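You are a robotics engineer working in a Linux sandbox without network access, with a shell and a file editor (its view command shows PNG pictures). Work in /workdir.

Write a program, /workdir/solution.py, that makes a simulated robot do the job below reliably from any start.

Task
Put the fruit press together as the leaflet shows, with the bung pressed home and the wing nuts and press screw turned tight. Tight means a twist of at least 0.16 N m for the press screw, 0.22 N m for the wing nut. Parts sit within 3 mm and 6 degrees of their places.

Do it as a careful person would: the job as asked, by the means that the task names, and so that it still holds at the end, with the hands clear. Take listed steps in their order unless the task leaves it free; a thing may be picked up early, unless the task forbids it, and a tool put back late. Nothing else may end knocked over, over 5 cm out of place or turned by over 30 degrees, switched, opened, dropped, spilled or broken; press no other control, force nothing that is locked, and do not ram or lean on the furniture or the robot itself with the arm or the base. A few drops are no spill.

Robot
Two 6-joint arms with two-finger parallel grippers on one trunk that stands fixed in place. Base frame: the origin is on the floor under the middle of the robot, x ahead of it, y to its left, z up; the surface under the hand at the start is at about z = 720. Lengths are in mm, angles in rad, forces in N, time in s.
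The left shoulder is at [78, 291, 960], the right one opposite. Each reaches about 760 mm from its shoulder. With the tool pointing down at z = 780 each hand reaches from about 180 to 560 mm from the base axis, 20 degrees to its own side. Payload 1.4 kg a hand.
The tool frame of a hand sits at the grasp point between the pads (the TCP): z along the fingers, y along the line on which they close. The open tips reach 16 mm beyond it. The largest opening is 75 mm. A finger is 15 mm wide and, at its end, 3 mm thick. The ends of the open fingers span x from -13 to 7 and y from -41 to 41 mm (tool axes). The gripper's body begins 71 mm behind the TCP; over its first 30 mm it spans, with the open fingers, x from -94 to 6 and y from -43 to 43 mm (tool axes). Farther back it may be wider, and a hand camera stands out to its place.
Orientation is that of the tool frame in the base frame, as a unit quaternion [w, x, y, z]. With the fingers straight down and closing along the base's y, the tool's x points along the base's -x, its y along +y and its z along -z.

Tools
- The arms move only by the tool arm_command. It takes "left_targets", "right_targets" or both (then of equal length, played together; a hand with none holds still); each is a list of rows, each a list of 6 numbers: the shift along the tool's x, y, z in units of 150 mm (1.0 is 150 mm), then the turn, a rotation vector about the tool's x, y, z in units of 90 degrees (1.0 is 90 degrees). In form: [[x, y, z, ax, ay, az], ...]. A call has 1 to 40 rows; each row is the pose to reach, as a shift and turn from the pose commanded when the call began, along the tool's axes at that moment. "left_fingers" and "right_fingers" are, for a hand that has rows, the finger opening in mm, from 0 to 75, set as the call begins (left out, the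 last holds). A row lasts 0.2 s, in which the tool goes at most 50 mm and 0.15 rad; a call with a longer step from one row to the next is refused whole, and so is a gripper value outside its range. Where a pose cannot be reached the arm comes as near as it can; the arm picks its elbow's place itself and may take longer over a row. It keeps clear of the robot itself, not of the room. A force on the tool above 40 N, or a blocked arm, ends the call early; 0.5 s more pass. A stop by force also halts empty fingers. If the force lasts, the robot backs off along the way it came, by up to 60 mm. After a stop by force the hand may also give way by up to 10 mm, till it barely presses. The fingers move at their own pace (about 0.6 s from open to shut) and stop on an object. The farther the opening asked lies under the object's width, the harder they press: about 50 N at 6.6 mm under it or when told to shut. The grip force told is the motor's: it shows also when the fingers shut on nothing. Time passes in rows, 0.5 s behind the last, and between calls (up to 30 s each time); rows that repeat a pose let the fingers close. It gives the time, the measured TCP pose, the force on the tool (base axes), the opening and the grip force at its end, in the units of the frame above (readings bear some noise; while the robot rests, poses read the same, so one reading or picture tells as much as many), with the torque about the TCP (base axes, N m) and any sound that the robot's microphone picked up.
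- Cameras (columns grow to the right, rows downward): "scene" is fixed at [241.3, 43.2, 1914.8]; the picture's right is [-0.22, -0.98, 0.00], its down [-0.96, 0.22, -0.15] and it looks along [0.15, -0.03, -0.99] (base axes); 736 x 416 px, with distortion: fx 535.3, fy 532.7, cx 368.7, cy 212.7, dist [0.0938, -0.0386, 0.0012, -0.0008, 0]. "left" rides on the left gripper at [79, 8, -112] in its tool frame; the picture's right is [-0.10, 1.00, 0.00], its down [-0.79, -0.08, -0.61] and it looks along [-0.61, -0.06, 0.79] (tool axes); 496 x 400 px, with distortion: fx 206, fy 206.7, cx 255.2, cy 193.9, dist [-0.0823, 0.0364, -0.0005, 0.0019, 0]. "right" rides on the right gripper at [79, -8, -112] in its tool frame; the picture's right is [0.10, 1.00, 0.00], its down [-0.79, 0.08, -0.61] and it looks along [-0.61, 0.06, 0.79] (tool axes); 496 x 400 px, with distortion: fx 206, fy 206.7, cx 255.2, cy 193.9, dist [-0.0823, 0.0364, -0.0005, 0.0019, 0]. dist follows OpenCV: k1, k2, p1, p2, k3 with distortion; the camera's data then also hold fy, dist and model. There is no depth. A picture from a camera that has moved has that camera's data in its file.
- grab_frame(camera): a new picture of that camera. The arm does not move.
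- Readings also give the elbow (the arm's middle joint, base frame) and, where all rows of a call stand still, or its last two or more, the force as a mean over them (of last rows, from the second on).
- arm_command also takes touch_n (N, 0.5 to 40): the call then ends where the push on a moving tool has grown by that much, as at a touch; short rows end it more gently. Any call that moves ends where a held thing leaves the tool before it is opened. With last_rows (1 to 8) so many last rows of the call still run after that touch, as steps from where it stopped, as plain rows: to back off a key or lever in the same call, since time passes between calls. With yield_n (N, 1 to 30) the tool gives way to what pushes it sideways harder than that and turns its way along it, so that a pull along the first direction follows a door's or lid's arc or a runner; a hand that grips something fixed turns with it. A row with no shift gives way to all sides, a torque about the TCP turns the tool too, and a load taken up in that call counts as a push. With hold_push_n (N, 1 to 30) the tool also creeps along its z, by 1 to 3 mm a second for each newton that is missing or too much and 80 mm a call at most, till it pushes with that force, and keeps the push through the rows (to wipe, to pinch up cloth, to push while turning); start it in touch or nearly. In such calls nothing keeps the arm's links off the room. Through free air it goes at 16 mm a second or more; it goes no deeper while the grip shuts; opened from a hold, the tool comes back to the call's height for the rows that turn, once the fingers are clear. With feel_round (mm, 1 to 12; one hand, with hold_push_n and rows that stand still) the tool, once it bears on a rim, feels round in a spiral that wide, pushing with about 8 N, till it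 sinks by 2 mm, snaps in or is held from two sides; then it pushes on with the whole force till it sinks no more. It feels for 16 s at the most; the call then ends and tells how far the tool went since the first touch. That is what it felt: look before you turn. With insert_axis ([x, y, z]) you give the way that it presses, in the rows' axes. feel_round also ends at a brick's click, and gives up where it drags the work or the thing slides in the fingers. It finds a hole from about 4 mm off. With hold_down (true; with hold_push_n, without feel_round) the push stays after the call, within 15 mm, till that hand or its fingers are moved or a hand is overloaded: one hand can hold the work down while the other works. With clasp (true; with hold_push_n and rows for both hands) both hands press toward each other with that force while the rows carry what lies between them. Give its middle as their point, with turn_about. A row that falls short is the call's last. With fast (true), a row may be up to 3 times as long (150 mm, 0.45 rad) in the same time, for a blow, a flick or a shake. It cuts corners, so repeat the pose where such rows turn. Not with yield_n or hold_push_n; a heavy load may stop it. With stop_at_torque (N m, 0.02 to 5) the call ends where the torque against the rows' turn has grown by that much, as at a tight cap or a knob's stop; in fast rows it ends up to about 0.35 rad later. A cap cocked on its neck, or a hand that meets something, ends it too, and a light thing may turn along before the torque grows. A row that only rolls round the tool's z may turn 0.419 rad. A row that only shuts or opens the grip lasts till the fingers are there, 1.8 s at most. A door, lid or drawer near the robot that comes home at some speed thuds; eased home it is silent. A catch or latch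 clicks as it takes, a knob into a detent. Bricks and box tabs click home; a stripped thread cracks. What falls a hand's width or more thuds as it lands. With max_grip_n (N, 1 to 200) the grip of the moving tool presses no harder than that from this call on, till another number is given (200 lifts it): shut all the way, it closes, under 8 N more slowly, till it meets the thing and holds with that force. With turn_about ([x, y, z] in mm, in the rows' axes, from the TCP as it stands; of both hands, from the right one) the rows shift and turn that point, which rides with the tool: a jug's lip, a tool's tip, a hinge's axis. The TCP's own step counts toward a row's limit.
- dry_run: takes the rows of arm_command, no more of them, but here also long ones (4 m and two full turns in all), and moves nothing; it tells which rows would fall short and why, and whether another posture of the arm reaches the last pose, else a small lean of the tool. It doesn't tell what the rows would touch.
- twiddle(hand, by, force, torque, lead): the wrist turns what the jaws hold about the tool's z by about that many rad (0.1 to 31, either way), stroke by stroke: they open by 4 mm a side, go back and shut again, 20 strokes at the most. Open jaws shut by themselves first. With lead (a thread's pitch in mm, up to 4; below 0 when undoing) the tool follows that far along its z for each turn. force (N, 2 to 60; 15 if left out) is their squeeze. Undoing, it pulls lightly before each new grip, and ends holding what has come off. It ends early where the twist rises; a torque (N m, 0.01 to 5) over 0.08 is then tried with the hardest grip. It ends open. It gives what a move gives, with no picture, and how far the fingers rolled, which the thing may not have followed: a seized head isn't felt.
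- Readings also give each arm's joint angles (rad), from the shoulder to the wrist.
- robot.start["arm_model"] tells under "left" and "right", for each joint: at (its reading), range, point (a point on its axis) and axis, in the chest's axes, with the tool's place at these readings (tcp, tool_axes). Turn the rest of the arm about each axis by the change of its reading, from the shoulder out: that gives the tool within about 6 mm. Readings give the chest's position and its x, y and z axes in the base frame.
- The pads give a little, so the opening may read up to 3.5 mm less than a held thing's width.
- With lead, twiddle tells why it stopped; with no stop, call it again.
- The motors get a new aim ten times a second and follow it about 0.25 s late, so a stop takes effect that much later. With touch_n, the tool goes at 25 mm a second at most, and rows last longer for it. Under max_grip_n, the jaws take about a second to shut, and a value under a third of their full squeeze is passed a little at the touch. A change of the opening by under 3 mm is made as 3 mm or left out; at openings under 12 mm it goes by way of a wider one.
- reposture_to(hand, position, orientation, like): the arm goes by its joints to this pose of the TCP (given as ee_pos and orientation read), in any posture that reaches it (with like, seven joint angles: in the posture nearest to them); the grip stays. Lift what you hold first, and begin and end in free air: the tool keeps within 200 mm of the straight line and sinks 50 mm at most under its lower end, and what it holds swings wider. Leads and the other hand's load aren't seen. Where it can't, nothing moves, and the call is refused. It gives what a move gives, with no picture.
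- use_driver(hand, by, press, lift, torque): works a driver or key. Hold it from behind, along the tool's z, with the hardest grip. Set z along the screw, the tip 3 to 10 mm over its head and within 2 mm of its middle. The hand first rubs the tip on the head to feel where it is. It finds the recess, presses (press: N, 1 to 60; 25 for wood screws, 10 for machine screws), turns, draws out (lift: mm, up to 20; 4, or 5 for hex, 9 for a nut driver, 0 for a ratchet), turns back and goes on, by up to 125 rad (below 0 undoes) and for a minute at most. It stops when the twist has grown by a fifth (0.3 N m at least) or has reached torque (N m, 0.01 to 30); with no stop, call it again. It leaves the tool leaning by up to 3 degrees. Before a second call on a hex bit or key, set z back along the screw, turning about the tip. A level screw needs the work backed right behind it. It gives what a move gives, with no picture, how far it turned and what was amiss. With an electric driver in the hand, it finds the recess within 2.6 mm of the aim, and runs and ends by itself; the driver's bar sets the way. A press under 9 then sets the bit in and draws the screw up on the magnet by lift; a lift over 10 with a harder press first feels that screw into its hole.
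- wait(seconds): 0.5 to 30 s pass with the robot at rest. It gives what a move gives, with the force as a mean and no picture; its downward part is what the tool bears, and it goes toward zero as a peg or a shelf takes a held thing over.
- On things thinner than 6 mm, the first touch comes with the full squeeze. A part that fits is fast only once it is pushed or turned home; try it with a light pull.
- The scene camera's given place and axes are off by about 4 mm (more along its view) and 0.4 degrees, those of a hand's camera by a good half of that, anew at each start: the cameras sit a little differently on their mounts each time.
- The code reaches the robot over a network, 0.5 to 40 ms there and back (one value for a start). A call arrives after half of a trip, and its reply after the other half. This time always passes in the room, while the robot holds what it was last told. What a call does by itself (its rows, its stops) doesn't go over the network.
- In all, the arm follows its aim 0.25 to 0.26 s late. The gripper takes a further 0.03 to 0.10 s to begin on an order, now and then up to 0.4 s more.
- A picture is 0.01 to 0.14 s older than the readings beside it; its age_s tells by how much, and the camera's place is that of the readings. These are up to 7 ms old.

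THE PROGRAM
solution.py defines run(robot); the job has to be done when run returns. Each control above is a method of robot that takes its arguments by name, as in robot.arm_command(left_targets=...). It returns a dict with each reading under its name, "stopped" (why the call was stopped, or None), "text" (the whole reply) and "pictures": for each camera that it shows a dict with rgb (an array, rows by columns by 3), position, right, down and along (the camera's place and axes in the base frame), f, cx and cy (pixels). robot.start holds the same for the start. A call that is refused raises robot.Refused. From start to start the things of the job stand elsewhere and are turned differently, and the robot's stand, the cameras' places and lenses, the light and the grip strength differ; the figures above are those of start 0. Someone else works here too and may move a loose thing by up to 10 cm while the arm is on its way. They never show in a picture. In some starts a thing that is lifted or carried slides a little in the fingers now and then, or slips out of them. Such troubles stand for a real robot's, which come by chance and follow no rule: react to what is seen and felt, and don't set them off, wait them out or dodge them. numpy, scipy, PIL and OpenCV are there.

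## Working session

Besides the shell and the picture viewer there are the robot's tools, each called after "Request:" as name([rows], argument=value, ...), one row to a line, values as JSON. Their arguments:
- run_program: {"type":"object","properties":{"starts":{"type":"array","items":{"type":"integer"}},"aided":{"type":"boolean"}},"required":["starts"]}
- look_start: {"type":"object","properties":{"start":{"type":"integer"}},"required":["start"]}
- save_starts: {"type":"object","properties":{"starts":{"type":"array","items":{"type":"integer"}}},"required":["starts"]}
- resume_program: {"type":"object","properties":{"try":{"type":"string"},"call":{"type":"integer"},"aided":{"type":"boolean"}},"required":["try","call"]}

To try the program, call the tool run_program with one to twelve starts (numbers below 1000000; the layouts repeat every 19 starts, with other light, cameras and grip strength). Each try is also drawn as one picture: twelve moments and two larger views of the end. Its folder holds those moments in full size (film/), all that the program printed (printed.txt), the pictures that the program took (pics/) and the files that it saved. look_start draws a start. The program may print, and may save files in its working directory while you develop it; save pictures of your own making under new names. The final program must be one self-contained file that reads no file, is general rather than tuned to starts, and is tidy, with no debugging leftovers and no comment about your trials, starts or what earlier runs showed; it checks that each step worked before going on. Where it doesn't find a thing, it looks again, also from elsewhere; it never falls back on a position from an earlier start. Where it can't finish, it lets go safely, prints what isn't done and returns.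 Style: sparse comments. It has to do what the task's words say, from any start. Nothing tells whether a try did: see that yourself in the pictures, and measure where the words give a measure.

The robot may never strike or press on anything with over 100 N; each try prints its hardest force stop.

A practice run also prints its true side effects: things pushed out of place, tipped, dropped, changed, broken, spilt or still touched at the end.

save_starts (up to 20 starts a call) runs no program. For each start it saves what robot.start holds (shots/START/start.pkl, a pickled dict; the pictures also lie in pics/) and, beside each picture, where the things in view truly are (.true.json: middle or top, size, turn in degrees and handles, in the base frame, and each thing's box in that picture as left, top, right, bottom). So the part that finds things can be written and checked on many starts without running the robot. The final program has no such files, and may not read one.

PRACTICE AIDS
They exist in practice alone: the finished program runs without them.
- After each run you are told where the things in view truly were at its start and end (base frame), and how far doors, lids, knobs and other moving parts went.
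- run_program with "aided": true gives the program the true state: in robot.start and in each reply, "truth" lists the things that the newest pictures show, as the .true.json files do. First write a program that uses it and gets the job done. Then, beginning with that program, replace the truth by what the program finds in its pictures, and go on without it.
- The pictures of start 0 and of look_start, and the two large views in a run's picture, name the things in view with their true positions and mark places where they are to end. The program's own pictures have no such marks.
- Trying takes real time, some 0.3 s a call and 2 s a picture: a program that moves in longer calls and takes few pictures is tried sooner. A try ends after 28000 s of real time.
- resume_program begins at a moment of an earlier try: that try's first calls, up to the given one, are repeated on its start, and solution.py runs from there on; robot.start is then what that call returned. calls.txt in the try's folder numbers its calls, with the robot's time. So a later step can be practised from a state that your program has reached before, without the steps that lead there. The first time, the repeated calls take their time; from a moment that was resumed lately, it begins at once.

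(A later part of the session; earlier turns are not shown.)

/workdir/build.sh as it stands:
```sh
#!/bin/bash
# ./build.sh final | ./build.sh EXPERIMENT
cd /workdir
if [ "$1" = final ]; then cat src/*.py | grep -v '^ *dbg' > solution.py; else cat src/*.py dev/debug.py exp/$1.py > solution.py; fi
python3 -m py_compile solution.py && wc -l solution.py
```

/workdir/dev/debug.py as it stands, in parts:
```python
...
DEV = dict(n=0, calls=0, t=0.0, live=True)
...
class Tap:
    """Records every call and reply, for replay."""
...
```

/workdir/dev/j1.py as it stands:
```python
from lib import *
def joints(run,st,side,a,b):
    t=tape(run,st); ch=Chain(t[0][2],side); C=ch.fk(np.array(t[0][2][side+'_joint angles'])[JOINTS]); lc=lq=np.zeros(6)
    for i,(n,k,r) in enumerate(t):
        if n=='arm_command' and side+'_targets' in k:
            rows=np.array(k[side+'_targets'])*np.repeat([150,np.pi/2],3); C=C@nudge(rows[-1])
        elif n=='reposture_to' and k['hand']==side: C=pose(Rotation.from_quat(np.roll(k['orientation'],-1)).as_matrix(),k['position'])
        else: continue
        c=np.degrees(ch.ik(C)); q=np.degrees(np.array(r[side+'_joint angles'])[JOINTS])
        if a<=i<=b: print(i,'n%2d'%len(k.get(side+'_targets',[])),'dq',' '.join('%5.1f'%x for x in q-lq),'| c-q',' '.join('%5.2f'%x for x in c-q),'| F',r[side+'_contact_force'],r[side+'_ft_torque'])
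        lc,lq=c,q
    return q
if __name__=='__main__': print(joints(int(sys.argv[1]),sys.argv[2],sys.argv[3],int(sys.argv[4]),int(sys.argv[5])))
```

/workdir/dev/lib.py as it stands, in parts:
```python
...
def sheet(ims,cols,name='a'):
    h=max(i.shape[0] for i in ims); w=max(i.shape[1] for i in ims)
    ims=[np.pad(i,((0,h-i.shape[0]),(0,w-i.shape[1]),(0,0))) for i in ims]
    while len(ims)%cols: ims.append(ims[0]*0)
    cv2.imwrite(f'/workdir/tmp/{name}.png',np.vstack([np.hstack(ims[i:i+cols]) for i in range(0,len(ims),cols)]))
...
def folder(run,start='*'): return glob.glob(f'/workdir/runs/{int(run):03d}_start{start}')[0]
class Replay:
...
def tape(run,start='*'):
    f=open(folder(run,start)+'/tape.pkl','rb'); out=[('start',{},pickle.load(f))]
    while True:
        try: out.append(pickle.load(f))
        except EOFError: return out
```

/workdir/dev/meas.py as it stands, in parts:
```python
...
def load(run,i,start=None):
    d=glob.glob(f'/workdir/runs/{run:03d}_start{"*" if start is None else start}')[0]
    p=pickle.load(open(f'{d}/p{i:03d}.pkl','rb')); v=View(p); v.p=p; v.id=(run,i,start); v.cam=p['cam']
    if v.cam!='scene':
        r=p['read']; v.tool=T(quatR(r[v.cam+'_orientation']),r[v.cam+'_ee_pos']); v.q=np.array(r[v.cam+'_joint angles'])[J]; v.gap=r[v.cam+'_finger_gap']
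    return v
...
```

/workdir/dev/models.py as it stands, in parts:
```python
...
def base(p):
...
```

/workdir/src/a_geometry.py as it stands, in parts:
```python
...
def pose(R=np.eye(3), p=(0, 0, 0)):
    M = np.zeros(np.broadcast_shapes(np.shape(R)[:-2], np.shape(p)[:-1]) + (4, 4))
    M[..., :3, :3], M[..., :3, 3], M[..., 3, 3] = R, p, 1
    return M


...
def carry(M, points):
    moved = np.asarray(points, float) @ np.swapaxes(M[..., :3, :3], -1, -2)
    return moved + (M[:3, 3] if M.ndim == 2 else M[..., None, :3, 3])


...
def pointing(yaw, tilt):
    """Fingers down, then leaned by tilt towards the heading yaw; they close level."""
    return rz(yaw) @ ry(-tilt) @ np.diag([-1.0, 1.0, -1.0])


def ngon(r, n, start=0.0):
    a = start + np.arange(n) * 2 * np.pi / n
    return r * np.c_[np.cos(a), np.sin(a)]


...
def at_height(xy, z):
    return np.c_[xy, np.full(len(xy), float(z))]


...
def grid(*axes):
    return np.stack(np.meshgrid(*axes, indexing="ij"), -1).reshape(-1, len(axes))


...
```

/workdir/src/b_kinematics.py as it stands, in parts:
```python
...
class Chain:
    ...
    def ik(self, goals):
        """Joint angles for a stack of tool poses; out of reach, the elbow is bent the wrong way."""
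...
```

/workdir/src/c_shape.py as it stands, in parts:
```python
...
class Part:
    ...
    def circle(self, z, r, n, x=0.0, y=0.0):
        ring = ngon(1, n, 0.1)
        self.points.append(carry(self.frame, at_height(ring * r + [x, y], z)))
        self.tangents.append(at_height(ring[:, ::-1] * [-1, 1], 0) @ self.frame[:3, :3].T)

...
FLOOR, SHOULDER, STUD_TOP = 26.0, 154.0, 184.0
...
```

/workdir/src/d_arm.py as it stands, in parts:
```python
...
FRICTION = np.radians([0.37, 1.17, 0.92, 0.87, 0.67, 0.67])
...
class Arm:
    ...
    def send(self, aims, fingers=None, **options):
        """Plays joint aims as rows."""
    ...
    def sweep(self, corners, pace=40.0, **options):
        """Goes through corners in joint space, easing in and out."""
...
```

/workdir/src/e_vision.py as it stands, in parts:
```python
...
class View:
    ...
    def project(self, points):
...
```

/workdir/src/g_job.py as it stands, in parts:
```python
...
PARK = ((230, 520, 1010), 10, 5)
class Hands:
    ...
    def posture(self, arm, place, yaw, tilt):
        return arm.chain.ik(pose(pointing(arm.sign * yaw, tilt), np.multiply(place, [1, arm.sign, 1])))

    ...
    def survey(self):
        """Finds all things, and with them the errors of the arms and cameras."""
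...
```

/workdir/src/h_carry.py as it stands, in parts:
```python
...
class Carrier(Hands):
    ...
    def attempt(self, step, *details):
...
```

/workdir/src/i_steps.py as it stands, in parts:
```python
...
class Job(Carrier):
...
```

```bash
cd /workdir; ls runs/017_start2 | head -80 | tr '\n' ' '; echo; W=150 ./L 17 2 'SURVEY' 'SLOT' | head -120; cd dev; python3 j1.py 17 2 left 30 100 | cut -c1-170
```

```text
cage.pkl calls.txt film film.png log.txt o013.jpg o014.jpg o015.jpg o016.jpg o017.jpg o018.jpg o019.jpg o020.jpg o021.jpg o022.jpg o023.jpg o024.jpg o025.jpg o026.jpg o027.jpg o028.jpg o029.jpg o030.jpg o031.jpg o032.jpg o033.jpg o034.jpg o035.jpg o036.jpg o037.jpg o038.jpg o040.jpg pics printed.txt solution.py survey.pkl tape.pkl 
25/11 40 SURVEY base[487.1 59.7 720.2 yaw 0.0 slant 0.0] rack[?] basket cage[506.5 385.9 719.6 yaw 5.6 slant 0.0] cross beam[274.8 47.5 720.3 yaw 91.9
  left [ 2.48  5.31 -1.04  0.17 -0.65  0.4   0.13  0.07  2.46 -2.18  2.27  0.17 -0.95 -0.89 -0.08 -0.1  -0.09]
  right [ 6.12  0.98 -3.57 -0.09 -1.44  0.14  0.13  0.13  3.2  -1.2  -6.02 -3.9  -0.4   3.67  0.13  0.08  0.09]
27/13 40   try rack[533.1 -136.6 720.0 yaw 14.2 slant 0.0] 0.26
27/13 40 FIND rack[?]
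27/13 40   try rack[517.8 -168.3 719.9 yaw 133.6 slant 0.0] 0.07
27/13 40 FIND rack[?]
28/14 40   try rack[532.2 -196.0 720.1 yaw -0.1 slant 0.0] 0.85
28/14 40 FIND rack[532.2 -196.0 720.1 yaw -0.1 slant 0.0]
28/14 40 plan strainer disc 3.04 carries 1 left tilts (hd 105 tilt 10) (hd -15 tilt 10) width 34 to [487.1 59.7 746.2 yaw -120.0 slant 0.0]
30/15 62   spot strainer disc[345.9 330.6 720.1 yaw 2.9 slant 0.0] 0.76
32/16 64   spot strainer disc[345.6 331.2 720.2 yaw 2.5 slant 0.0] 0.83
34/16 67   at grasp [ 0.08  0.31 -0.48]
35/16 69   gap 32.80 34
38/17 77   camera [-1.04 -0.63 -1.64] [ 0.13  0.07 -0.03] 0.70 223 {}
38/17 77   in hand [-0.2   0.35 -0.27] [-0.97 -0.49  0.17] 0.50 77
44/18 84   camera [-0.78  0.02 -0.53] [-0.05  0.04  0.11] 0.45 200 {}
44/18 84   in hand [-0.29  0.6  -0.05] [ 0.45  2.11 -0.09] 0.53 77
44/18 84   off [ 0.41  0.2  -2.  ]
45/18 86   lower 7 [  4.16  -2.85 -15.04] [ 2.  -1.2  5.2]
46/18 89   wiggle 1.00 [  4.49  -3.08 -14.44] [ 0.6 -0.9  4.3]
47/18 91   wiggle 2.00 [  3.01  -2.38 -15.51] [ 2.5 -1.8  3.6]
48/18 94   wiggle 3.00 [ 0.14 -1.63 -3.11] [ 3.3 -2.2  1.1]
49/18 95   lower -1.50 [ 0.63 -1.28 -0.87] [ 2.6 -1.   6.5]
53/19 100   camera [-0.6  -0.56 -0.92] [ 0.12 -0.05  0.11] 0.75 244 {}
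53/19 100 PLACED strainer disc[487.3 59.9 744.6 yaw -120.0 slant 0.3] [-0.29 -0.02 -1.67] [-0.33 -0.1  -0.  ] 0.86 94
53/19 100 plan basket cage 2.00 carries 1 left tilts (hd -39 tilt 35) (hd 45 tilt 35) width 18.10 to [487.1 59.7 746.2 yaw 90.0 slant 0.0]
55/20 104   spot basket cage[507.4 384.8 719.8 yaw 6.2 slant 0.0] 0.38
57/21 106   spot basket cage[507.7 385.0 721.0 yaw 5.6 slant 0.0] 0.57
61/21 112   at grasp [0.49 0.3  0.36]
62/21 113   gap 16.80 18.10
65/22 123   camera [-0.04 -0.47 -0.88] [-0.07  0.1   0.07] 0.52 81 {}
65/22 123   in hand [ 0.19 -0.2  -0.2 ] [ 0.2  -0.32  0.01] 0.52 249
71/23 130   camera [ 0.59  0.02 -0.24] [ 0.11  0.08 -0.1 ] 0.31 85 {}
71/23 130   in hand [ 0.21  0.02 -0.23] [ 0.11  0.04 -0.09] 0.51 249
71/23 130   off [ 9.05 -5.73  7.23]
76/24 135   camera [-0.2  -0.34 -0.37] [ 0.06  0.05 -0.1 ] 0.48 94 {}
76/24 135   in hand [ 0.11 -0.06  0.19] [ 0.15 -0.13 -0.1 ] 0.50 248
76/24 135   off [-13.37   9.96  -9.75]
81/25 139   camera [-0.17 -0.24 -0.43] [0.   0.02 0.03] 0.39 85 {}
81/25 139   in hand [-0.27  0.21 -0.19] [-0.04  0.05  0.08] 0.50 248
81/25 139   off [-0.92 -1.01 -0.09]
82/25 141   lower 7 [-11.84   4.91 -13.14] [-0.2 -0.4 -0.9]
83/25 144   wiggle 1.00 [-12.45   4.98 -12.26] [ 2.7 -1.2 -3.3]
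84/25 146   wiggle 2.00 [-12.19   4.64 -10.17] [ 1.2 -1.8 -3.4]
85/25 149   wiggle 3.00 [-12.3    4.64  -7.22] [ 3.6 -2.3 -2.2]
86/25 150   lower -1.50 [-11.5    5.35  -5.75] [ 2.2 -0.4  1.3]
87/25 153   wiggle 1.00 [-11.82   5.03  -5.91] [ 1.3 -2.   0. ]
88/25 155   wiggle 2.00 [-11.78   5.08  -5.98] [ 2.3 -2.6 -1.1]
89/25 158   wiggle 3.00 [-12.44   5.29  -6.84] [ 2.9 -2.2 -0.1]
89/25 158 FAILED the basket cage doesn't go in
90/25 160 plan basket cage 2.00 carries 1 left tilts (hd 45 tilt 36) (hd 45 tilt 35) width 18.80 to [487.1 59.7 746.2 yaw 90.0 slant 0.0]
92/26 162   camera [-1.48 -0.92 -0.19] [-0.07 -0.01  0.08] 0.51 81 {}
92/26 162   in hand [ 0.06 -0.02 -0.09] [ 0.02 -0.07  0.05] 0.49 249
96/27 167   camera [ 0.06 -0.73 -0.76] [ 0.02  0.1  -0.06] 0.44 87 {}
96/27 167   in hand [ 0.15 -0.07 -0.01] [ 0.01 -0.08 -0.02] 0.50 248
96/27 167   off [-0.89 -0.23  0.31]
99/28 169   camera [-0.21 -0.56 -0.8 ] [0.03 0.06 0.05] 0.39 86 {}
99/28 169   in hand [ 0.01 -0.13  0.26] [-0.04  0.09 -0.11] 0.49 248
99/28 169   off [-0.4   0.11  0.74]
100/28 171   lower 7 [ -7.7    2.95 -17.44] [-0.3 -0.7  1.9]
101/28 174   wiggle 1.00 [ -7.3    3.31 -17.92] [ 1.3 -2.7  0.4]
102/28 176   wiggle 2.00 [ -6.91   3.03 -18.14] [ 1.  -2.5  0.3]
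103/28 179   wiggle 3.00 [ -6.79   2.75 -17.63] [ 0.4 -1.8  2.4]
103/28 179 FAILED the basket cage doesn't go in
104/28 181 plan basket cage 2.00 carries 1 left tilts (hd 45 tilt 36) (hd 45 tilt 35) width 18.80 to [487.1 59.7 746.2 yaw 90.0 slant 0.0]
106/29 182   camera [-0.9  -0.67 -0.39] [-0.04  0.04  0.08] 0.45 79 {}
106/29 182   in hand [-0.26  0.02 -0.09] [-0.04  0.12  0.09] 0.49 249
112/30 190   camera [ 0.03 -0.41 -0.79] [ 0.02  0.09 -0.04] 0.52 83 {}
112/30 190   in hand [0.26 0.09 0.07] [ 0.16 -0.15 -0.04] 0.51 249
112/30 190   off [-4.96  2.45 -1.39]
117/31 195   camera [ 0.23 -0.54 -0.25] [ 0.07  0.03 -0.1 ] 0.35 85 {}
117/31 195   in hand [-0.05 -0.12  0.02] [-0.08 -0.01  0.  ] 0.50 248
117/31 195   off [-2.69  0.82 -1.06]
122/32 199   camera [ 0.32 -0.34 -0.46] [ 0.06  0.04 -0.07] 0.38 86 {}
122/32 199   in hand [-0.05 -0.1  -0.09] [-0.08  0.14 -0.06] 0.50 248
122/32 199   off [-0.94  1.4  -0.35]
123/32 201   lower 7 [ -6.14   3.56 -17.87] [-1.4 -0.6  5.9]
124/32 204   wiggle 1.00 [ -5.89   3.18 -17.7 ] [ 1.8 -3.1  1.1]
125/32 206   wiggle 2.00 [ -5.71   3.13 -17.64] [ 1.1 -2.8  0.8]
126/32 209   wiggle 3.00 [ -5.41   2.91 -18.01] [ 0.8 -2.8  1.2]
126/32 209 FAILED the basket cage doesn't go in
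127/32 211 plan basket cage 2.00 carries 1 left tilts (hd 45 tilt 36) (hd 45 tilt 35) width 18.80 to [487.1 59.7 746.2 yaw 90.0 slant 0.0]
129/33 213   camera [-0.79 -0.72 -0.32] [-0.    0.02  0.05] 0.49 83 {}
129/33 213   in hand [0.09 0.31 0.16] [ 0.07 -0.01  0.06] 0.46 249
135/34 220   camera [ 0.1  -0.21 -0.98] [-0.01  0.07  0.05] 0.42 84 {}
135/34 220   in hand [-0.06  0.04  0.02] [-0.   -0.11  0.09] 0.48 248
135/34 220   off [-4.05  1.41  0.18]
140/35 225   camera [-0.24 -0.54 -0.61] [ 0.01  0.03 -0.  ] 0.33 86 {}
140/35 225   in hand [-0.08 -0.23 -0.16] [-0.1   0.   -0.13] 0.51 248
140/35 225   off [-1.67  1.21 -1.31]
145/36 230   camera [-0.17 -0.54 -0.74] [ 0.02  0.07 -0.  ] 0.39 86 {}
145/36 230   in hand [0.09 0.11 0.01] [ 0.1  -0.14  0.08] 0.49 248
145/36 230   off [-2.38  1.96 -1.33]
146/36 231   lower 7 [-0.84  0.12 -9.47] [ 0.3 -0.1 -0.7]
147/36 234   wiggle 1.00 [-1.34 -0.7  -5.58] [ 3.5 -1.8 -3.2]
148/36 235   lower -1.50 [-1.2  -0.21 -1.55] [ 0.4  0.3 -2.1]
152/37 240   camera [-0.2  -0.63 -0.64] [-0.11  0.03  0.06] 0.69 87 {}
152/37 240 PLACED basket cage[487.6 59.5 746.3 yaw 89.9 slant 0.3] [-0.21 -0.48  0.05] [-0.3  -0.17 -0.1 ] 0.73 213
152/37 240 SLOT 45.01
31 n 9 dq   0.0  15.4  11.5 -26.7  -0.1   2.8 | c-q  0.12  1.00  0.65 -0.61 -0.30  0.69 | F [0.2, 0.3, 1.0] [0.01, 0.07, -0.04]
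33 n 3 dq   0.0   0.0   0.0   0.3   0.4  -0.4 | c-q -0.05  0.39  0.25  0.67  0.52 -0.72 | F [0.6, -0.7, -0.3] [0.0, -0.02, -0.02]
34 n 5 dq  -0.7   3.5   1.0  -4.9  -0.9  -0.6 | c-q -0.32  1.18  0.52 -0.59 -0.37 -0.37 | F [0.0, -0.8, 0.7] [0.03, 0.03, 0.06]
35 n 1 dq   0.0   0.1   0.1   0.0   0.0   0.0 | c-q -0.32  1.06  0.40 -0.59 -0.37 -0.37 | F [0.6, -0.4, 3.7] [0.06, 0.15, 0.04]
36 n12 dq  -0.2 -20.0 -12.3  32.5  -0.2  -0.3 | c-q -0.32 -1.17 -1.32  0.44 -0.50 -0.38 | F [1.0, -1.3, -2.7] [0.02, -0.01, -0.01]
37 n23 dq  38.6  51.5 -79.4  16.4  -7.7 -84.6 | c-q  0.11  1.09 -1.61 -0.29 -0.32 -0.49 | F [-4.6, 1.7, -2.0] [0.05, 0.03, 0.04]
39 n10 dq  -1.0   2.3  15.1 -17.5  -0.9   0.1 | c-q -0.44  1.16  0.70 -0.71 -0.46  0.46 | F [-1.0, -0.9, 0.3] [0.04, 0.05, 0.03]
40 n 3 dq   0.0   0.1   0.0   0.0   0.0   0.0 | c-q -0.21  1.28  0.09 -0.23 -0.73  0.15 | F [-1.6, 0.0, -0.2] [0.03, -0.03, 0.02]
41 n 3 dq   0.1   0.0   0.0   0.0  -0.1   0.0 | c-q -0.13  0.60  0.79 -0.13 -0.78  0.05 | F [0.2, -0.3, -0.8] [0.04, -0.01, 0.04]
42 n 3 dq   0.1   0.0   0.0   0.1   0.0   0.0 | c-q -0.17  0.29  0.94 -0.15 -0.86 -0.01 | F [-0.6, 0.2, -0.4] [-0.01, -0.05, -0.02]
43 n 3 dq  -0.1   0.0   0.2   0.0  -0.5   0.0 | c-q -0.02  0.14  0.89 -0.04 -0.43 -0.03 | F [1.3, -0.7, 0.3] [-0.02, -0.03, -0.01]
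45 n 6 dq   0.9  -2.2   5.4  -4.3   2.1   0.5 | c-q  0.31 -0.38  1.29 -2.76  0.68  0.48 | F [2.0, -1.2, 5.2] [0.02, 0.1, 0.0]
46 n10 dq  -0.4  -0.2   0.4  -0.3  -0.1  -0.2 | c-q -0.37  0.32  1.10 -1.96 -0.23 -0.64 | F [0.6, -0.9, 4.3] [0.02, 0.0, 0.05]
47 n10 dq   0.0   0.3  -0.5   0.3  -0.2   0.0 | c-q -0.42  0.08  1.66 -2.34 -0.05 -0.71 | F [2.5, -1.8, 3.6] [0.07, 0.01, 0.04]
48 n10 dq   0.1   1.4   0.2  -2.0   0.4  -0.1 | c-q -0.53 -1.38  1.41 -0.16 -0.29 -0.60 | F [3.3, -2.2, 1.1] [-0.07, -0.04, 0.02]
49 n 4 dq   0.3   0.1   0.5  -0.6  -0.1   0.0 | c-q  0.05  1.15  1.30 -1.45 -0.85 -0.26 | F [2.6, -1.0, 6.5] [0.06, 0.19, 0.04]
50 n 2 dq  -0.1  -0.1   0.0   0.1   0.1   0.0 | c-q  0.05  0.07  0.04  0.01 -0.03 -0.01 | F [0.8, -0.1, 2.6] [0.1, -0.12, 0.03]
51 n 1 dq   0.0   0.0   0.0   0.0   0.0   0.0 | c-q  0.05  0.07  0.04  0.01 -0.03 -0.01 | F [0.8, -0.1, -0.1] [-0.01, 0.0, 0.0]
52 n10 dq  -0.6  -4.1 -16.6  21.4  -0.1  -0.2 | c-q -0.36  0.86 -1.09  0.66  0.04 -0.55 | F [-2.8, 1.6, -0.8] [-0.04, -0.02, 0.02]
54 n17 dq -50.4 -15.4  21.9 -14.6 -32.2 -69.6 | c-q -0.17 -1.81  0.80 -0.90 -0.69 -0.41 | F [4.0, 0.9, 0.9] [0.02, 0.07, 0.05]
56 n 8 dq   0.9   4.0  15.8 -21.5   0.5   1.3 | c-q  0.32  1.33  0.85 -1.00  0.68  0.62 | F [-1.2, 0.5, 1.4] [-0.01, 0.04, -0.02]
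58 n 3 dq  -0.1   0.0   0.0  -0.4  -0.1  -0.6 | c-q  0.17  1.40  0.43 -0.69 -0.95 -0.65 | F [0.1, 0.1, 1.2] [0.01, 0.0, 0.04]
59 n 3 dq   0.0   0.1   0.1   0.0   0.0   0.0 | c-q  0.03  1.49  0.15 -0.35 -1.06 -0.27 | F [-0.1, -0.6, 0.3] [0.02, -0.01, -0.01]
60 n 7 dq   0.0   3.4   2.0  -4.7  -0.3  -0.3 | c-q -0.14  1.68  0.10 -0.20 -0.91 -0.57 | F [0.2, -0.2, -0.1] [-0.03, 0.06, 0.0]
61 n 3 dq  -0.1  -0.1   0.0  -0.2   0.0   0.3 | c-q  0.00  0.84  0.42 -0.84 -0.52  0.63 | F [-0.2, 0.1, 0.4] [0.03, 0.0, 0.0]
62 n 1 dq   0.0   0.0   0.0   0.0   0.0   0.1 | c-q  0.00  0.84  0.42 -0.84 -0.52  0.51 | F [0.5, 1.4, 3.5] [-0.07, 0.33, -0.15]
63 n12 dq   0.1  -7.2 -15.6  25.3   0.3   0.1 | c-q -0.01 -2.74 -2.04  1.09 -0.69  0.50 | F [-0.5, 0.3, -5.0] [0.1, -0.14, -0.02]
64 n30 dq  57.0  -6.2   7.7  12.2  62.8 133.6 | c-q  0.29  0.45 -0.01 -1.69  1.75  1.01 | F [0.0, 0.9, -2.0] [0.09, 0.17, 0.01]
66 n 9 dq  -0.5   5.1  11.6 -16.9   0.3   0.3 | c-q -0.38  0.16  0.43 -2.61  1.81  0.85 | F [-0.3, -0.7, -1.8] [0.12, 0.16, 0.02]
67 n 3 dq   0.0  -0.2   0.2  -0.3   0.3   0.0 | c-q -0.09 -2.39 -0.11 -2.90  2.10  0.46 | F [1.2, -1.1, -3.2] [0.05, 0.18, 0.01]
68 n 3 dq   0.1   0.0   0.0   0.0   0.0  -0.2 | c-q -0.06 -2.88 -0.08 -3.61  2.37  0.51 | F [1.9, -2.3, -3.1] [0.11, 0.21, 0.09]
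69 n 3 dq   0.0  -0.1   0.2  -0.2   0.1  -0.3 | c-q  0.00 -3.18 -0.41 -4.04  2.63  0.59 | F [0.3, -2.0, -4.6] [0.13, 0.21, 0.04]
70 n 3 dq   0.1  -0.3   0.1   0.0   0.2   0.1 | c-q -0.08 -3.32 -0.39 -4.62  2.72  1.26 | F [1.0, -1.6, -3.8] [0.14, 0.3, 0.07]
72 n 3 dq  -0.1  -0.3   0.3  -0.2   0.1   0.2 | c-q  0.05 -3.29 -0.66 -4.99  2.69  1.53 | F [1.1, -1.6, -4.1] [0.12, 0.31, 0.09]
73 n 3 dq   0.1   0.0   0.0   0.1   0.0   0.5 | c-q -0.05 -2.47 -2.20 -4.84  2.21  1.50 | F [-3.4, 1.3, -3.9] [0.16, 0.25, 0.0]
74 n 3 dq   0.0   0.0   0.0   0.0   0.0  -0.1 | c-q -0.05 -3.68 -1.14 -6.16  1.99  1.21 | F [-0.4, 0.4, -5.3] [0.15, 0.31, 0.02]
75 n 3 dq   0.0  -1.1   0.0  -4.5   0.2  -0.3 | c-q -0.05 -2.86 -0.94 -2.32  1.68  1.32 | F [2.1, -1.3, -4.0] [0.12, 0.14, -0.01]
77 n 3 dq   0.1   0.5  -1.1   3.1   0.3   1.1 | c-q -0.16  0.51 -1.98 -0.56  1.56  0.90 | F [-3.0, 2.6, -3.2] [0.08, 0.12, 0.02]
78 n 3 dq  -0.1   0.2   0.1   0.0  -0.1  -1.1 | c-q -0.04  0.48 -1.38 -0.47  0.64  0.19 | F [-1.5, 0.8, -2.1] [0.09, 0.08, 0.0]
79 n 3 dq   0.0   0.7   0.0   0.6   0.0   0.7 | c-q -0.04  0.12 -1.13 -0.68  0.48  1.13 | F [-0.4, 1.6, -2.5] [0.08, 0.1, -0.06]
80 n 3 dq   0.1  -0.1  -0.1   0.0   0.0  -0.7 | c-q -0.16 -0.45 -0.87 -1.58  0.30 -0.11 | F [-1.8, 0.9, -3.6] [0.13, 0.1, 0.01]
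82 n 5 dq  -0.4   1.1   0.5  -3.6  -0.1   0.4 | c-q -0.32  0.41  0.36 -1.88 -0.02  1.09 | F [-0.2, -0.4, -0.9] [0.14, 0.13, -0.01]
83 n10 dq  -0.1   0.0   0.3  -0.5   0.0  -0.1 | c-q -0.24 -1.83  0.43 -1.11 -0.59 -0.21 | F [2.7, -1.2, -3.3] [0.16, 0.04, -0.01]
84 n10 dq   0.1   0.3  -0.1   0.0   0.1   0.3 | c-q -0.35 -2.16  0.50 -1.13 -0.46 -0.49 | F [1.2, -1.8, -3.4] [0.13, 0.07, 0.0]
85 n10 dq   0.0   0.4   0.0  -0.3   0.1  -0.2 | c-q -0.35 -2.57  0.50 -0.79 -0.39 -0.32 | F [3.6, -2.3, -2.2] [0.12, 0.09, -0.02]
86 n 5 dq   0.5   0.2   0.1  -0.1   0.1   0.0 | c-q  0.29  0.33  0.77  0.41 -0.30 -0.30 | F [2.2, -0.4, 1.3] [0.05, 0.12, 0.03]
87 n10 dq  -0.5  -0.2   0.1  -0.2   0.0   0.1 | c-q -0.35 -1.86  0.92 -1.79 -0.88 -0.42 | F [1.3, -2.0, 0.0] [0.17, 0.16, 0.07]
88 n10 dq   0.0  -0.1   0.2  -0.2   0.0  -0.2 | c-q -0.35 -1.76  0.68 -1.59 -0.69 -0.19 | F [2.3, -2.6, -1.1] [0.14, 0.17, 0.02]
89 n10 dq   0.0   0.1  -0.2   0.2   0.0   0.1 | c-q -0.35 -1.88  0.90 -1.75 -0.50 -0.31 | F [2.9, -2.2, -0.1] [0.18, 0.17, 0.02]
90 n10 dq  -0.2  -6.5 -13.6  20.2   0.1  -0.4 | c-q -0.30 -2.63 -2.24 -0.60  0.56  0.05 | F [-1.2, 0.0, -3.9] [0.12, 0.07, 0.04]
91 n 4 dq   0.4  -0.1  -0.4   2.8  -0.3   0.0 | c-q -0.02 -2.71 -1.74 -0.93 -0.09  0.27 | F [0.5, -0.4, -4.9] [0.11, 0.11, -0.01]
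93 n10 dq  -0.2   4.9  12.4 -19.4  -0.8  -0.3 | c-q -0.31  0.35  0.26 -2.26  0.31  0.11 | F [-0.4, -1.5, -0.6] [0.16, 0.12, 0.01]
94 n 3 dq   0.0   0.1   0.0   1.6   0.4   0.3 | c-q -0.14  0.42 -0.32 -0.28  1.83  1.45 | F [0.9, 0.2, -2.5] [0.08, 0.1, 0.02]
95 n 3 dq   0.0   0.2   0.0   0.3  -0.1   0.0 | c-q -0.07  0.40 -0.55 -0.51  1.43  1.05 | F [-1.2, 0.8, -2.8] [0.09, 0.09, 0.0]
97 n 3 dq   0.1  -0.1   0.0   0.0   0.0   0.0 | c-q -0.09 -0.23 -0.67 -1.15 -0.02  0.87 | F [-0.2, -0.4, -3.0] [0.14, 0.13, 0.02]
98 n 3 dq   0.0   0.0   0.0   0.0  -0.3  -0.1 | c-q -0.07 -0.58 -0.72 -1.50  0.24  0.90 | F [0.2, 0.4, -2.3] [0.15, 0.06, 0.01]
100 n 5 dq   0.6   0.1   1.0  -2.7   1.4   0.5 | c-q -0.03  1.11  0.77 -3.11  0.71  1.10 | F [-0.3, -0.7, 1.9] [0.26, 0.14, 0.04]
[-48.7    3.72  90.99  79.01  87.72 -37.59]
```

```bash
cd /workdir/dev; ls ../runs/017_start2/pics | head -8; cat > v3.py <<'E'
from lib import *
t=tape(17,2); pics=[(i,r['pictures'][k['camera']]) for i,(n,k,r) in enumerate(t) if n=='grab_frame']
ims=[]
for n in (17,19,22,24):
    im=cv2.imread(f'/workdir/runs/017_start2/o{n:03d}.jpg'); p=pics[n-1][1]['rgb'][::-1,::-1,::-1]
    ims.append(cv2.resize(np.ascontiguousarray(p[20:330,60:440]),None,fx=2,fy=2,interpolation=cv2.INTER_CUBIC))
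sheet(ims,2)
E
python3 v3.py
```

```text
000_left.json
000_left.png
000_right.json
000_right.png
000_scene.json
000_scene.png
004_scene.json
004_scene.png
```

View /workdir/tmp/a.png

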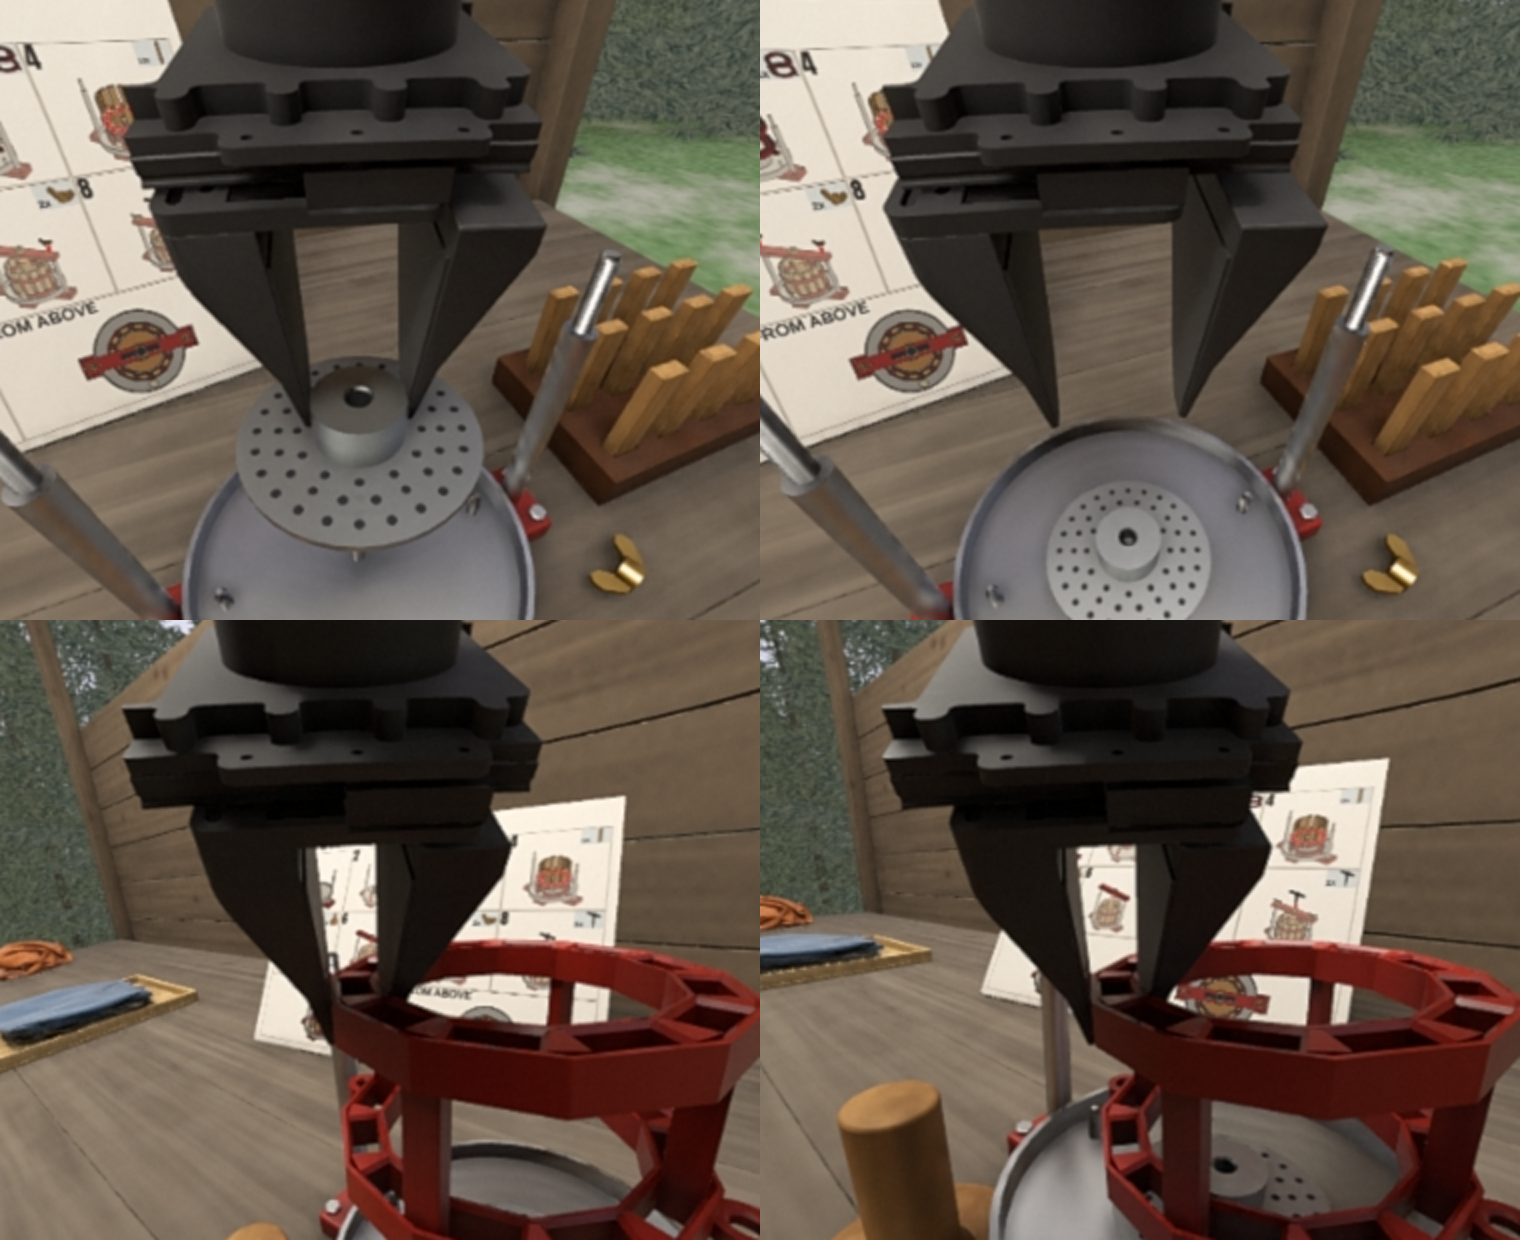

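```bash
cd /workdir/dev; cat > v4.py <<'E'
from lib import *
import io,contextlib
V={}
def dbg_view(room,v,text=''): V[DEV['n']]=(v,h.base.pose.copy())
h=Job(Replay(17,2,82))
try:
  with contextlib.redirect_stdout(io.StringIO()):
    h.survey(); h.attempt(h.fit_strainer); h.attempt(h.fit_cage)
except End as e: print(e)
pickle.dump({n:(v.pose,v.rgb,v.focal,v.centre,v.dist,B) for n,(v,B) in V.items()},open('/workdir/tmp/v17.pkl','wb'))
ims=[]
for n,y in ((17,73),(17,-73),(19,73),(19,-73),(18,73),(18,-73),(24,73),(25,73)):
    v,B=V[n]; sc=10
    im=cv2.resize(v.rgb[:,:,::-1].clip(0,255).astype(np.uint8),None,fx=sc,fy=sc,interpolation=cv2.INTER_CUBIC)
    for z in (0,10,15,20):
        for p in (v.project(carry(B,at_height(ngon(3.3,10)+[0,y],FLOOR+z)))+.5)*sc-.5: cv2.circle(im,tuple(np.int32(p.round())),1,(0,255,0) if z%10==0 else (0,0,255),-1)
    ims.append(cv2.getRectSubPix(im,(300,300),tuple((v.project(carry(B,[0,y,FLOOR+9]))+.5)*sc))[::-1,::-1])
sheet(ims,4)
E
python3 v4.py
```

```text
untilTraceback (most recent call last):
  File "/workdir/dev/v4.py", line 13, in <module>
    v,B=V[n]; sc=10
        ~^^^
KeyError: 17
```

```bash
cd /workdir/dev; python3 - <<'E'
import pickle; print(pickle.load(open('/workdir/tmp/v17.pkl','rb')).keys())
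E
sed -i 's/^h=Job(Replay(17,2,82))/h=Job(Replay(17,2,83))/' v4.py; diff <(cat ../src/*.py) <(head -$(cat ../src/*.py | wc -l) ../runs/017_start2/solution.py) | head; grep -n "dbg_view" lib.py debug.py | head -3
```

```text
dict_keys([])
debug.py:28:def dbg_view(room, v, text=""):
```

```bash
cd /workdir/dev; sed -i 's/^h=Job(Replay/import lib; lib.dbg_view=dbg_view\nh=Job(Replay/' v4.py; python3 v4.py && echo ok
```

```text
until
ok
```

View /workdir/tmp/a.png

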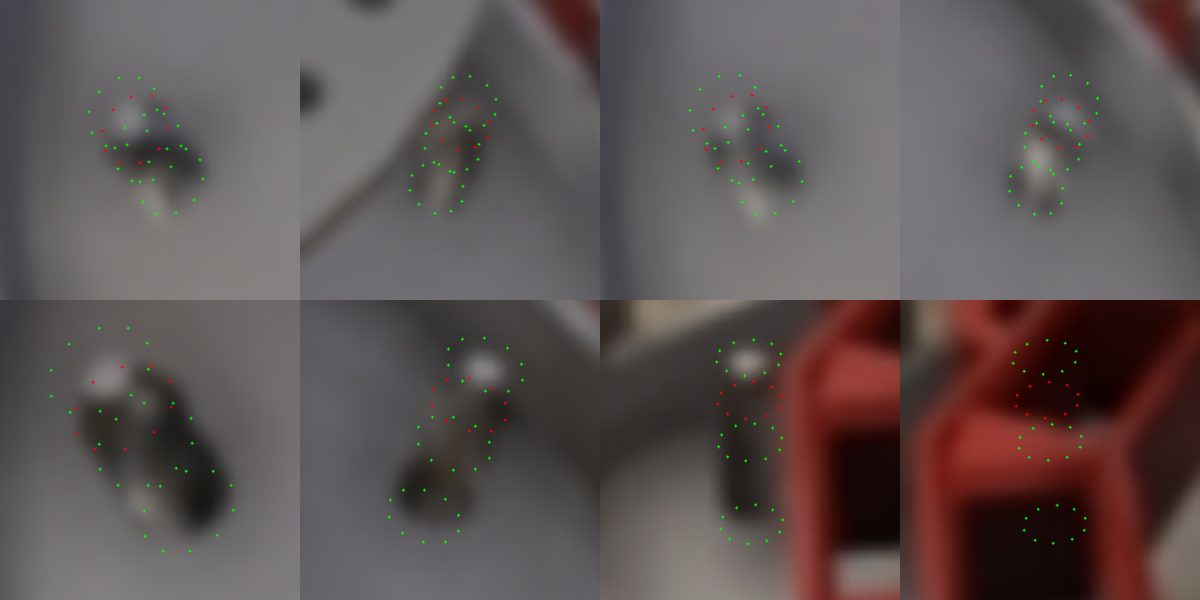

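```bash
cd /workdir; cat > exp/fric.py <<'E'
def run(robot):
    h=Job(Tap(robot)); a=h.right; D={}
    h.left.sweep([h.posture(h.left,*PARK)])
    q0=a.chain.ik(pose(pointing(25,30),(450,-100,950))); a.sweep([q0],rest=2); rng=np.random.default_rng(1)
    F=FRICTION.copy()
    def go(key,aims): a.send(list(aims)); D.setdefault(key,[]).append((a.aim.copy(),a.motors.copy(),a.force,a.torque))
    s=np.radians([.05,.1,.1,.12,.12,.12])
    c=q0-3*F; go('x',[c,c])
    for d,n in ((1,45),(-1,45),(1,30)):
        for _ in range(n): c=c+d*s; go('stair',[c])
    for k in range(6):
        go('x',[q0-F-np.radians(1.5)]*2); go('rep',list(np.linspace(q0-F-np.radians(1.5),q0+F,5))+[q0+F])
    for name,amp in (('d1',np.repeat(np.linspace(1.35,.55,8)*(-1)**np.arange(8),2)),('d2',np.linspace(2,.5,12)*(-1)**np.arange(12)),('d3',np.repeat(np.linspace(1.2,.6,4)*(-1)**np.arange(4),2))):
        for k in range(12):
            t=q0+rng.uniform(-1,1,6)*F*.7; go(name,[t+x*F for x in amp]+[t])
    for name,rest in (('s1',1),('s3',3)):
      for k in range(20):
        t=a.motors+rng.choice([-1,1],6)*rng.uniform(.05,.5,6)*F; w=np.sign(t-a.motors); go(name,[t+w*F]*rest); D.setdefault(name+'t',[]).append(t)
    pickle.dump(D,open('fric.pkl','wb'))
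E
./build.sh fric
```

```text
1814 solution.py
```

Request:
run_program(starts=[2,7])

```text
start 2: the program ran to its end; ended at 282 s after 211 calls; force stops 0; side effects: none; picture: runs/018_start2/film.png
truly, at the start (base frame, mm): strainer disc middle [354.0, 331.0, 730.0], turned -166.0 degrees; basket cage middle [514.0, 386.0, 756.0], turned -174.0 degrees; stave middle [496.0, -132.0, 773.0], turned 0.0 degrees; stave middle [496.0, -174.0, 773.0], turned 0.0 degrees; stave middle [496.0, -216.0, 773.0], turned 0.0 degrees; stave middle [496.0, -258.0, 773.0], turned 0.0 degrees; stave middle [540.0, -132.0, 773.0], turned 0.0 degrees; stave middle [540.0, -174.0, 773.0], turned 0.0 degrees; stave middle [540.0, -216.0, 773.0], turned 0.0 degrees; stave middle [540.0, -258.0, 773.0], turned 0.0 degrees; stave middle [584.0, -132.0, 773.0], turned 0.0 degrees; stave middle [584.0, -174.0, 773.0], turned 0.0 degrees; stave middle [584.0, -216.0, 773.0], turned 0.0 degrees; stave middle [584.0, -258.0, 773.0], turned 0.0 degrees; press ram middle [403.0, 135.0, 764.0], turned 87.0 degrees; cross beam middle [283.0, 48.0, 733.0], turned -88.0 degrees
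truly, at the end (base frame, mm): strainer disc middle [354.0, 331.0, 730.0], turned -166.0 degrees; basket cage middle [514.0, 386.0, 756.0], turned -174.0 degrees; stave middle [496.0, -132.0, 773.0], turned 0.0 degrees; stave middle [496.0, -174.0, 773.0], turned 0.0 degrees; stave middle [496.0, -216.0, 773.0], turned 0.0 degrees; stave middle [496.0, -258.0, 773.0], turned 0.0 degrees; stave middle [540.0, -132.0, 773.0], turned 0.0 degrees; stave middle [540.0, -174.0, 773.0], turned 0.0 degrees; stave middle [540.0, -216.0, 773.0], turned 0.0 degrees; stave middle [540.0, -258.0, 773.0], turned 0.0 degrees; stave middle [584.0, -132.0, 773.0], turned 0.0 degrees; stave middle [584.0, -174.0, 773.0], turned 0.0 degrees; stave middle [584.0, -216.0, 773.0], turned 0.0 degrees; stave middle [584.0, -258.0, 773.0], turned 0.0 degrees; press ram middle [403.0, 135.0, 764.0], turned 87.0 degrees; cross beam middle [283.0, 48.0, 733.0], turned -88.0 degrees

start 7: the program ran to its end; ended at 271 s after 211 calls; force stops 0; side effects: none; picture: runs/018_start7/film.png
truly, at the start (base frame, mm): strainer disc middle [360.0, 425.0, 730.0], turned 169.0 degrees; basket cage middle [525.0, 307.0, 756.0], turned 66.0 degrees; stave middle [496.0, -132.0, 773.0], turned 0.0 degrees; stave middle [496.0, -174.0, 773.0], turned 0.0 degrees; stave middle [496.0, -216.0, 773.0], turned 0.0 degrees; stave middle [496.0, -258.0, 773.0], turned 0.0 degrees; stave middle [540.0, -132.0, 773.0], turned 0.0 degrees; stave middle [540.0, -174.0, 773.0], turned 0.0 degrees; stave middle [540.0, -216.0, 773.0], turned 0.0 degrees; stave middle [540.0, -258.0, 773.0], turned 0.0 degrees; stave middle [584.0, -132.0, 773.0], turned 0.0 degrees; stave middle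 [584.0, -174.0, 773.0], turned 0.0 degrees; stave middle [584.0, -216.0, 773.0], turned 0.0 degrees; stave middle [584.0, -258.0, 773.0], turned 0.0 degrees; press ram middle [329.0, 251.0, 764.0], turned -89.0 degrees; cross beam middle [373.0, 54.0, 733.0], turned -68.0 degrees
truly, at the end (base frame, mm): strainer disc middle [360.0, 425.0, 730.0], turned 169.0 degrees; basket cage middle [525.0, 307.0, 756.0], turned 66.0 degrees; stave middle [496.0, -132.0, 773.0], turned 0.0 degrees; stave middle [496.0, -174.0, 773.0], turned 0.0 degrees; stave middle [496.0, -216.0, 773.0], turned 0.0 degrees; stave middle [496.0, -258.0, 773.0], turned 0.0 degrees; stave middle [540.0, -132.0, 773.0], turned 0.0 degrees; stave middle [540.0, -174.0, 773.0], turned 0.0 degrees; stave middle [540.0, -216.0, 773.0], turned 0.0 degrees; stave middle [540.0, -258.0, 773.0], turned 0.0 degrees; stave middle [584.0, -132.0, 773.0], turned 0.0 degrees; stave middle [584.0, -174.0, 773.0], turned 0.0 degrees; stave middle [584.0, -216.0, 773.0], turned 0.0 degrees; stave middle [584.0, -258.0, 773.0], turned 0.0 degrees; press ram middle [329.0, 251.0, 764.0], turned -89.0 degrees; cross beam middle [373.0, 54.0, 733.0], turned -68.0 degrees
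```

```bash
cd /workdir/dev; cat > f1.py <<'E'
from lib import *
import matplotlib; matplotlib.use('Agg'); import matplotlib.pyplot as plt
fig,ax=plt.subplots(2,6,figsize=(15,6))
for r,st in enumerate((2,7)):
    D=pickle.load(open(folder(18,st)+'/fric.pkl','rb')); G=lambda k,i: np.degrees([d[i] for d in D[k]])
    c,q=G('stair',0),G('stair',1)
    for j in range(6): ax[r,j].plot(q[:,j]-q[0,j],(c-q)[:,j],'.-',ms=3,lw=.6); ax[r,j].grid()
    print(st,'rep',(G('rep',0)-G('rep',1)).mean(0),(G('rep',0)-G('rep',1)).std(0))
    for k in ('d1','d2','d3'): e=G(k,0)-G(k,1); print(k,e.mean(0),e.std(0))
    for k in ('s1','s3'): e=np.degrees(D[k+'t'])-G(k,1); print(k,e.mean(0),e.std(0))
plt.tight_layout(); plt.savefig('../tmp/a.png',dpi=90)
E
python3 f1.py
```

```text
Traceback (most recent call last):
  File "/workdir/dev/f1.py", line 2, in <module>
    import matplotlib; matplotlib.use('Agg'); import matplotlib.pyplot as plt
    ^^^^^^^^^^^^^^^^^
ModuleNotFoundError: No module named 'matplotlib'
```

```bash
cd /workdir/dev; cat >> lib.py <<'E'
def plot(curves,w=260,h=260,dots=True,title=''):
    im=np.full((h,w,3),255,np.uint8); A=np.vstack([np.c_[x,y] for x,y in curves]); lo,hi=A.min(0),A.max(0); hi=hi+1e-6
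    f=lambda x,y: np.int32((np.c_[x,y]-lo)/(hi-lo)*[w-20,-(h-34)]+[10,h-16])
    if lo[1]<0<hi[1]: cv2.polylines(im,[f([lo[0],hi[0]],[0,0])],False,(200,200,200))
    for (x,y),c in zip(curves,itertools.cycle([(200,0,0),(0,0,220),(0,150,0),(0,150,200),(150,0,150),(0,0,0)])):
        if dots!='only': cv2.polylines(im,[f(x,y)],False,c,1,cv2.LINE_AA)
        if dots:
            for p in f(x,y): cv2.circle(im,tuple(p),1,c,-1)
    cv2.putText(im,'%s y %.2f..%.2f'%(title,lo[1],hi[1]),(2,12),0,.4,(0,0,0)); cv2.putText(im,'x %.2f..%.2f'%(lo[0],hi[0]),(2,h-3),0,.4,(0,0,0)); return im
E
cat > f1.py <<'E'
from lib import *
ims=[]
for r,st in enumerate((2,7)):
    D=pickle.load(open(folder(18,st)+'/fric.pkl','rb')); G=lambda k,i: np.degrees([d[i] for d in D[k]])
    c,q=G('stair',0),G('stair',1)
    for j in range(6): ims.append(plot([(q[:,j]-q[0,j],(c-q)[:,j])],250,250))
    print(st,'rep',(G('rep',0)-G('rep',1)).mean(0),(G('rep',0)-G('rep',1)).std(0))
    for k in ('d1','d2','d3'): e=G(k,0)-G(k,1); print(k,e.mean(0),e.std(0))
    for k in ('s1','s3'): e=np.degrees(D[k+'t'])-G(k,1); print(k,e.mean(0),e.std(0))
sheet(ims,6)
E
python3 f1.py
```

```text
2 rep [0.36 0.95 0.7  0.79 0.65 0.64] [0.05 0.08 0.16 0.15 0.1  0.15]
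d1 [-0.06 -0.16 -0.44  0.06 -0.04 -0.07] [0.07 0.18 0.13 0.12 0.06 0.06]
d2 [-0.04 -0.02 -0.44 -0.01 -0.1  -0.06] [0.07 0.12 0.12 0.1  0.04 0.05]
d3 [-0.05 -0.27 -0.18 -0.05 -0.09 -0.08] [0.1  0.32 0.15 0.12 0.11 0.14]
s1 [-0.04 -0.09 -0.08  0.02 -0.03 -0.06] [0.15 0.13 0.19 0.15 0.11 0.11]
s3 [-0.04 -0.18 -0.16 -0.03  0.01 -0.05] [0.17 0.17 0.21 0.24 0.16 0.1 ]
7 rep [0.24 1.05 0.6  0.82 0.69 0.61] [0.12 0.14 0.24 0.17 0.12 0.06]
d1 [-0.05 -0.28  0.01 -0.18 -0.05 -0.08] [0.08 0.18 0.32 0.16 0.09 0.13]
d2 [-0.07 -0.24 -0.02 -0.19 -0.09 -0.06] [0.05 0.18 0.25 0.17 0.08 0.09]
d3 [-0.13 -0.37 -0.04 -0.32 -0.08 -0.08] [0.08 0.36 0.24 0.14 0.15 0.09]
s1 [-0.03 -0.14  0.1  -0.17 -0.04 -0.06] [0.16 0.14 0.23 0.24 0.09 0.15]
s3 [-0.06 -0.25  0.16 -0.28 -0.02 -0.12] [0.17 0.19 0.21 0.28 0.12 0.19]
```

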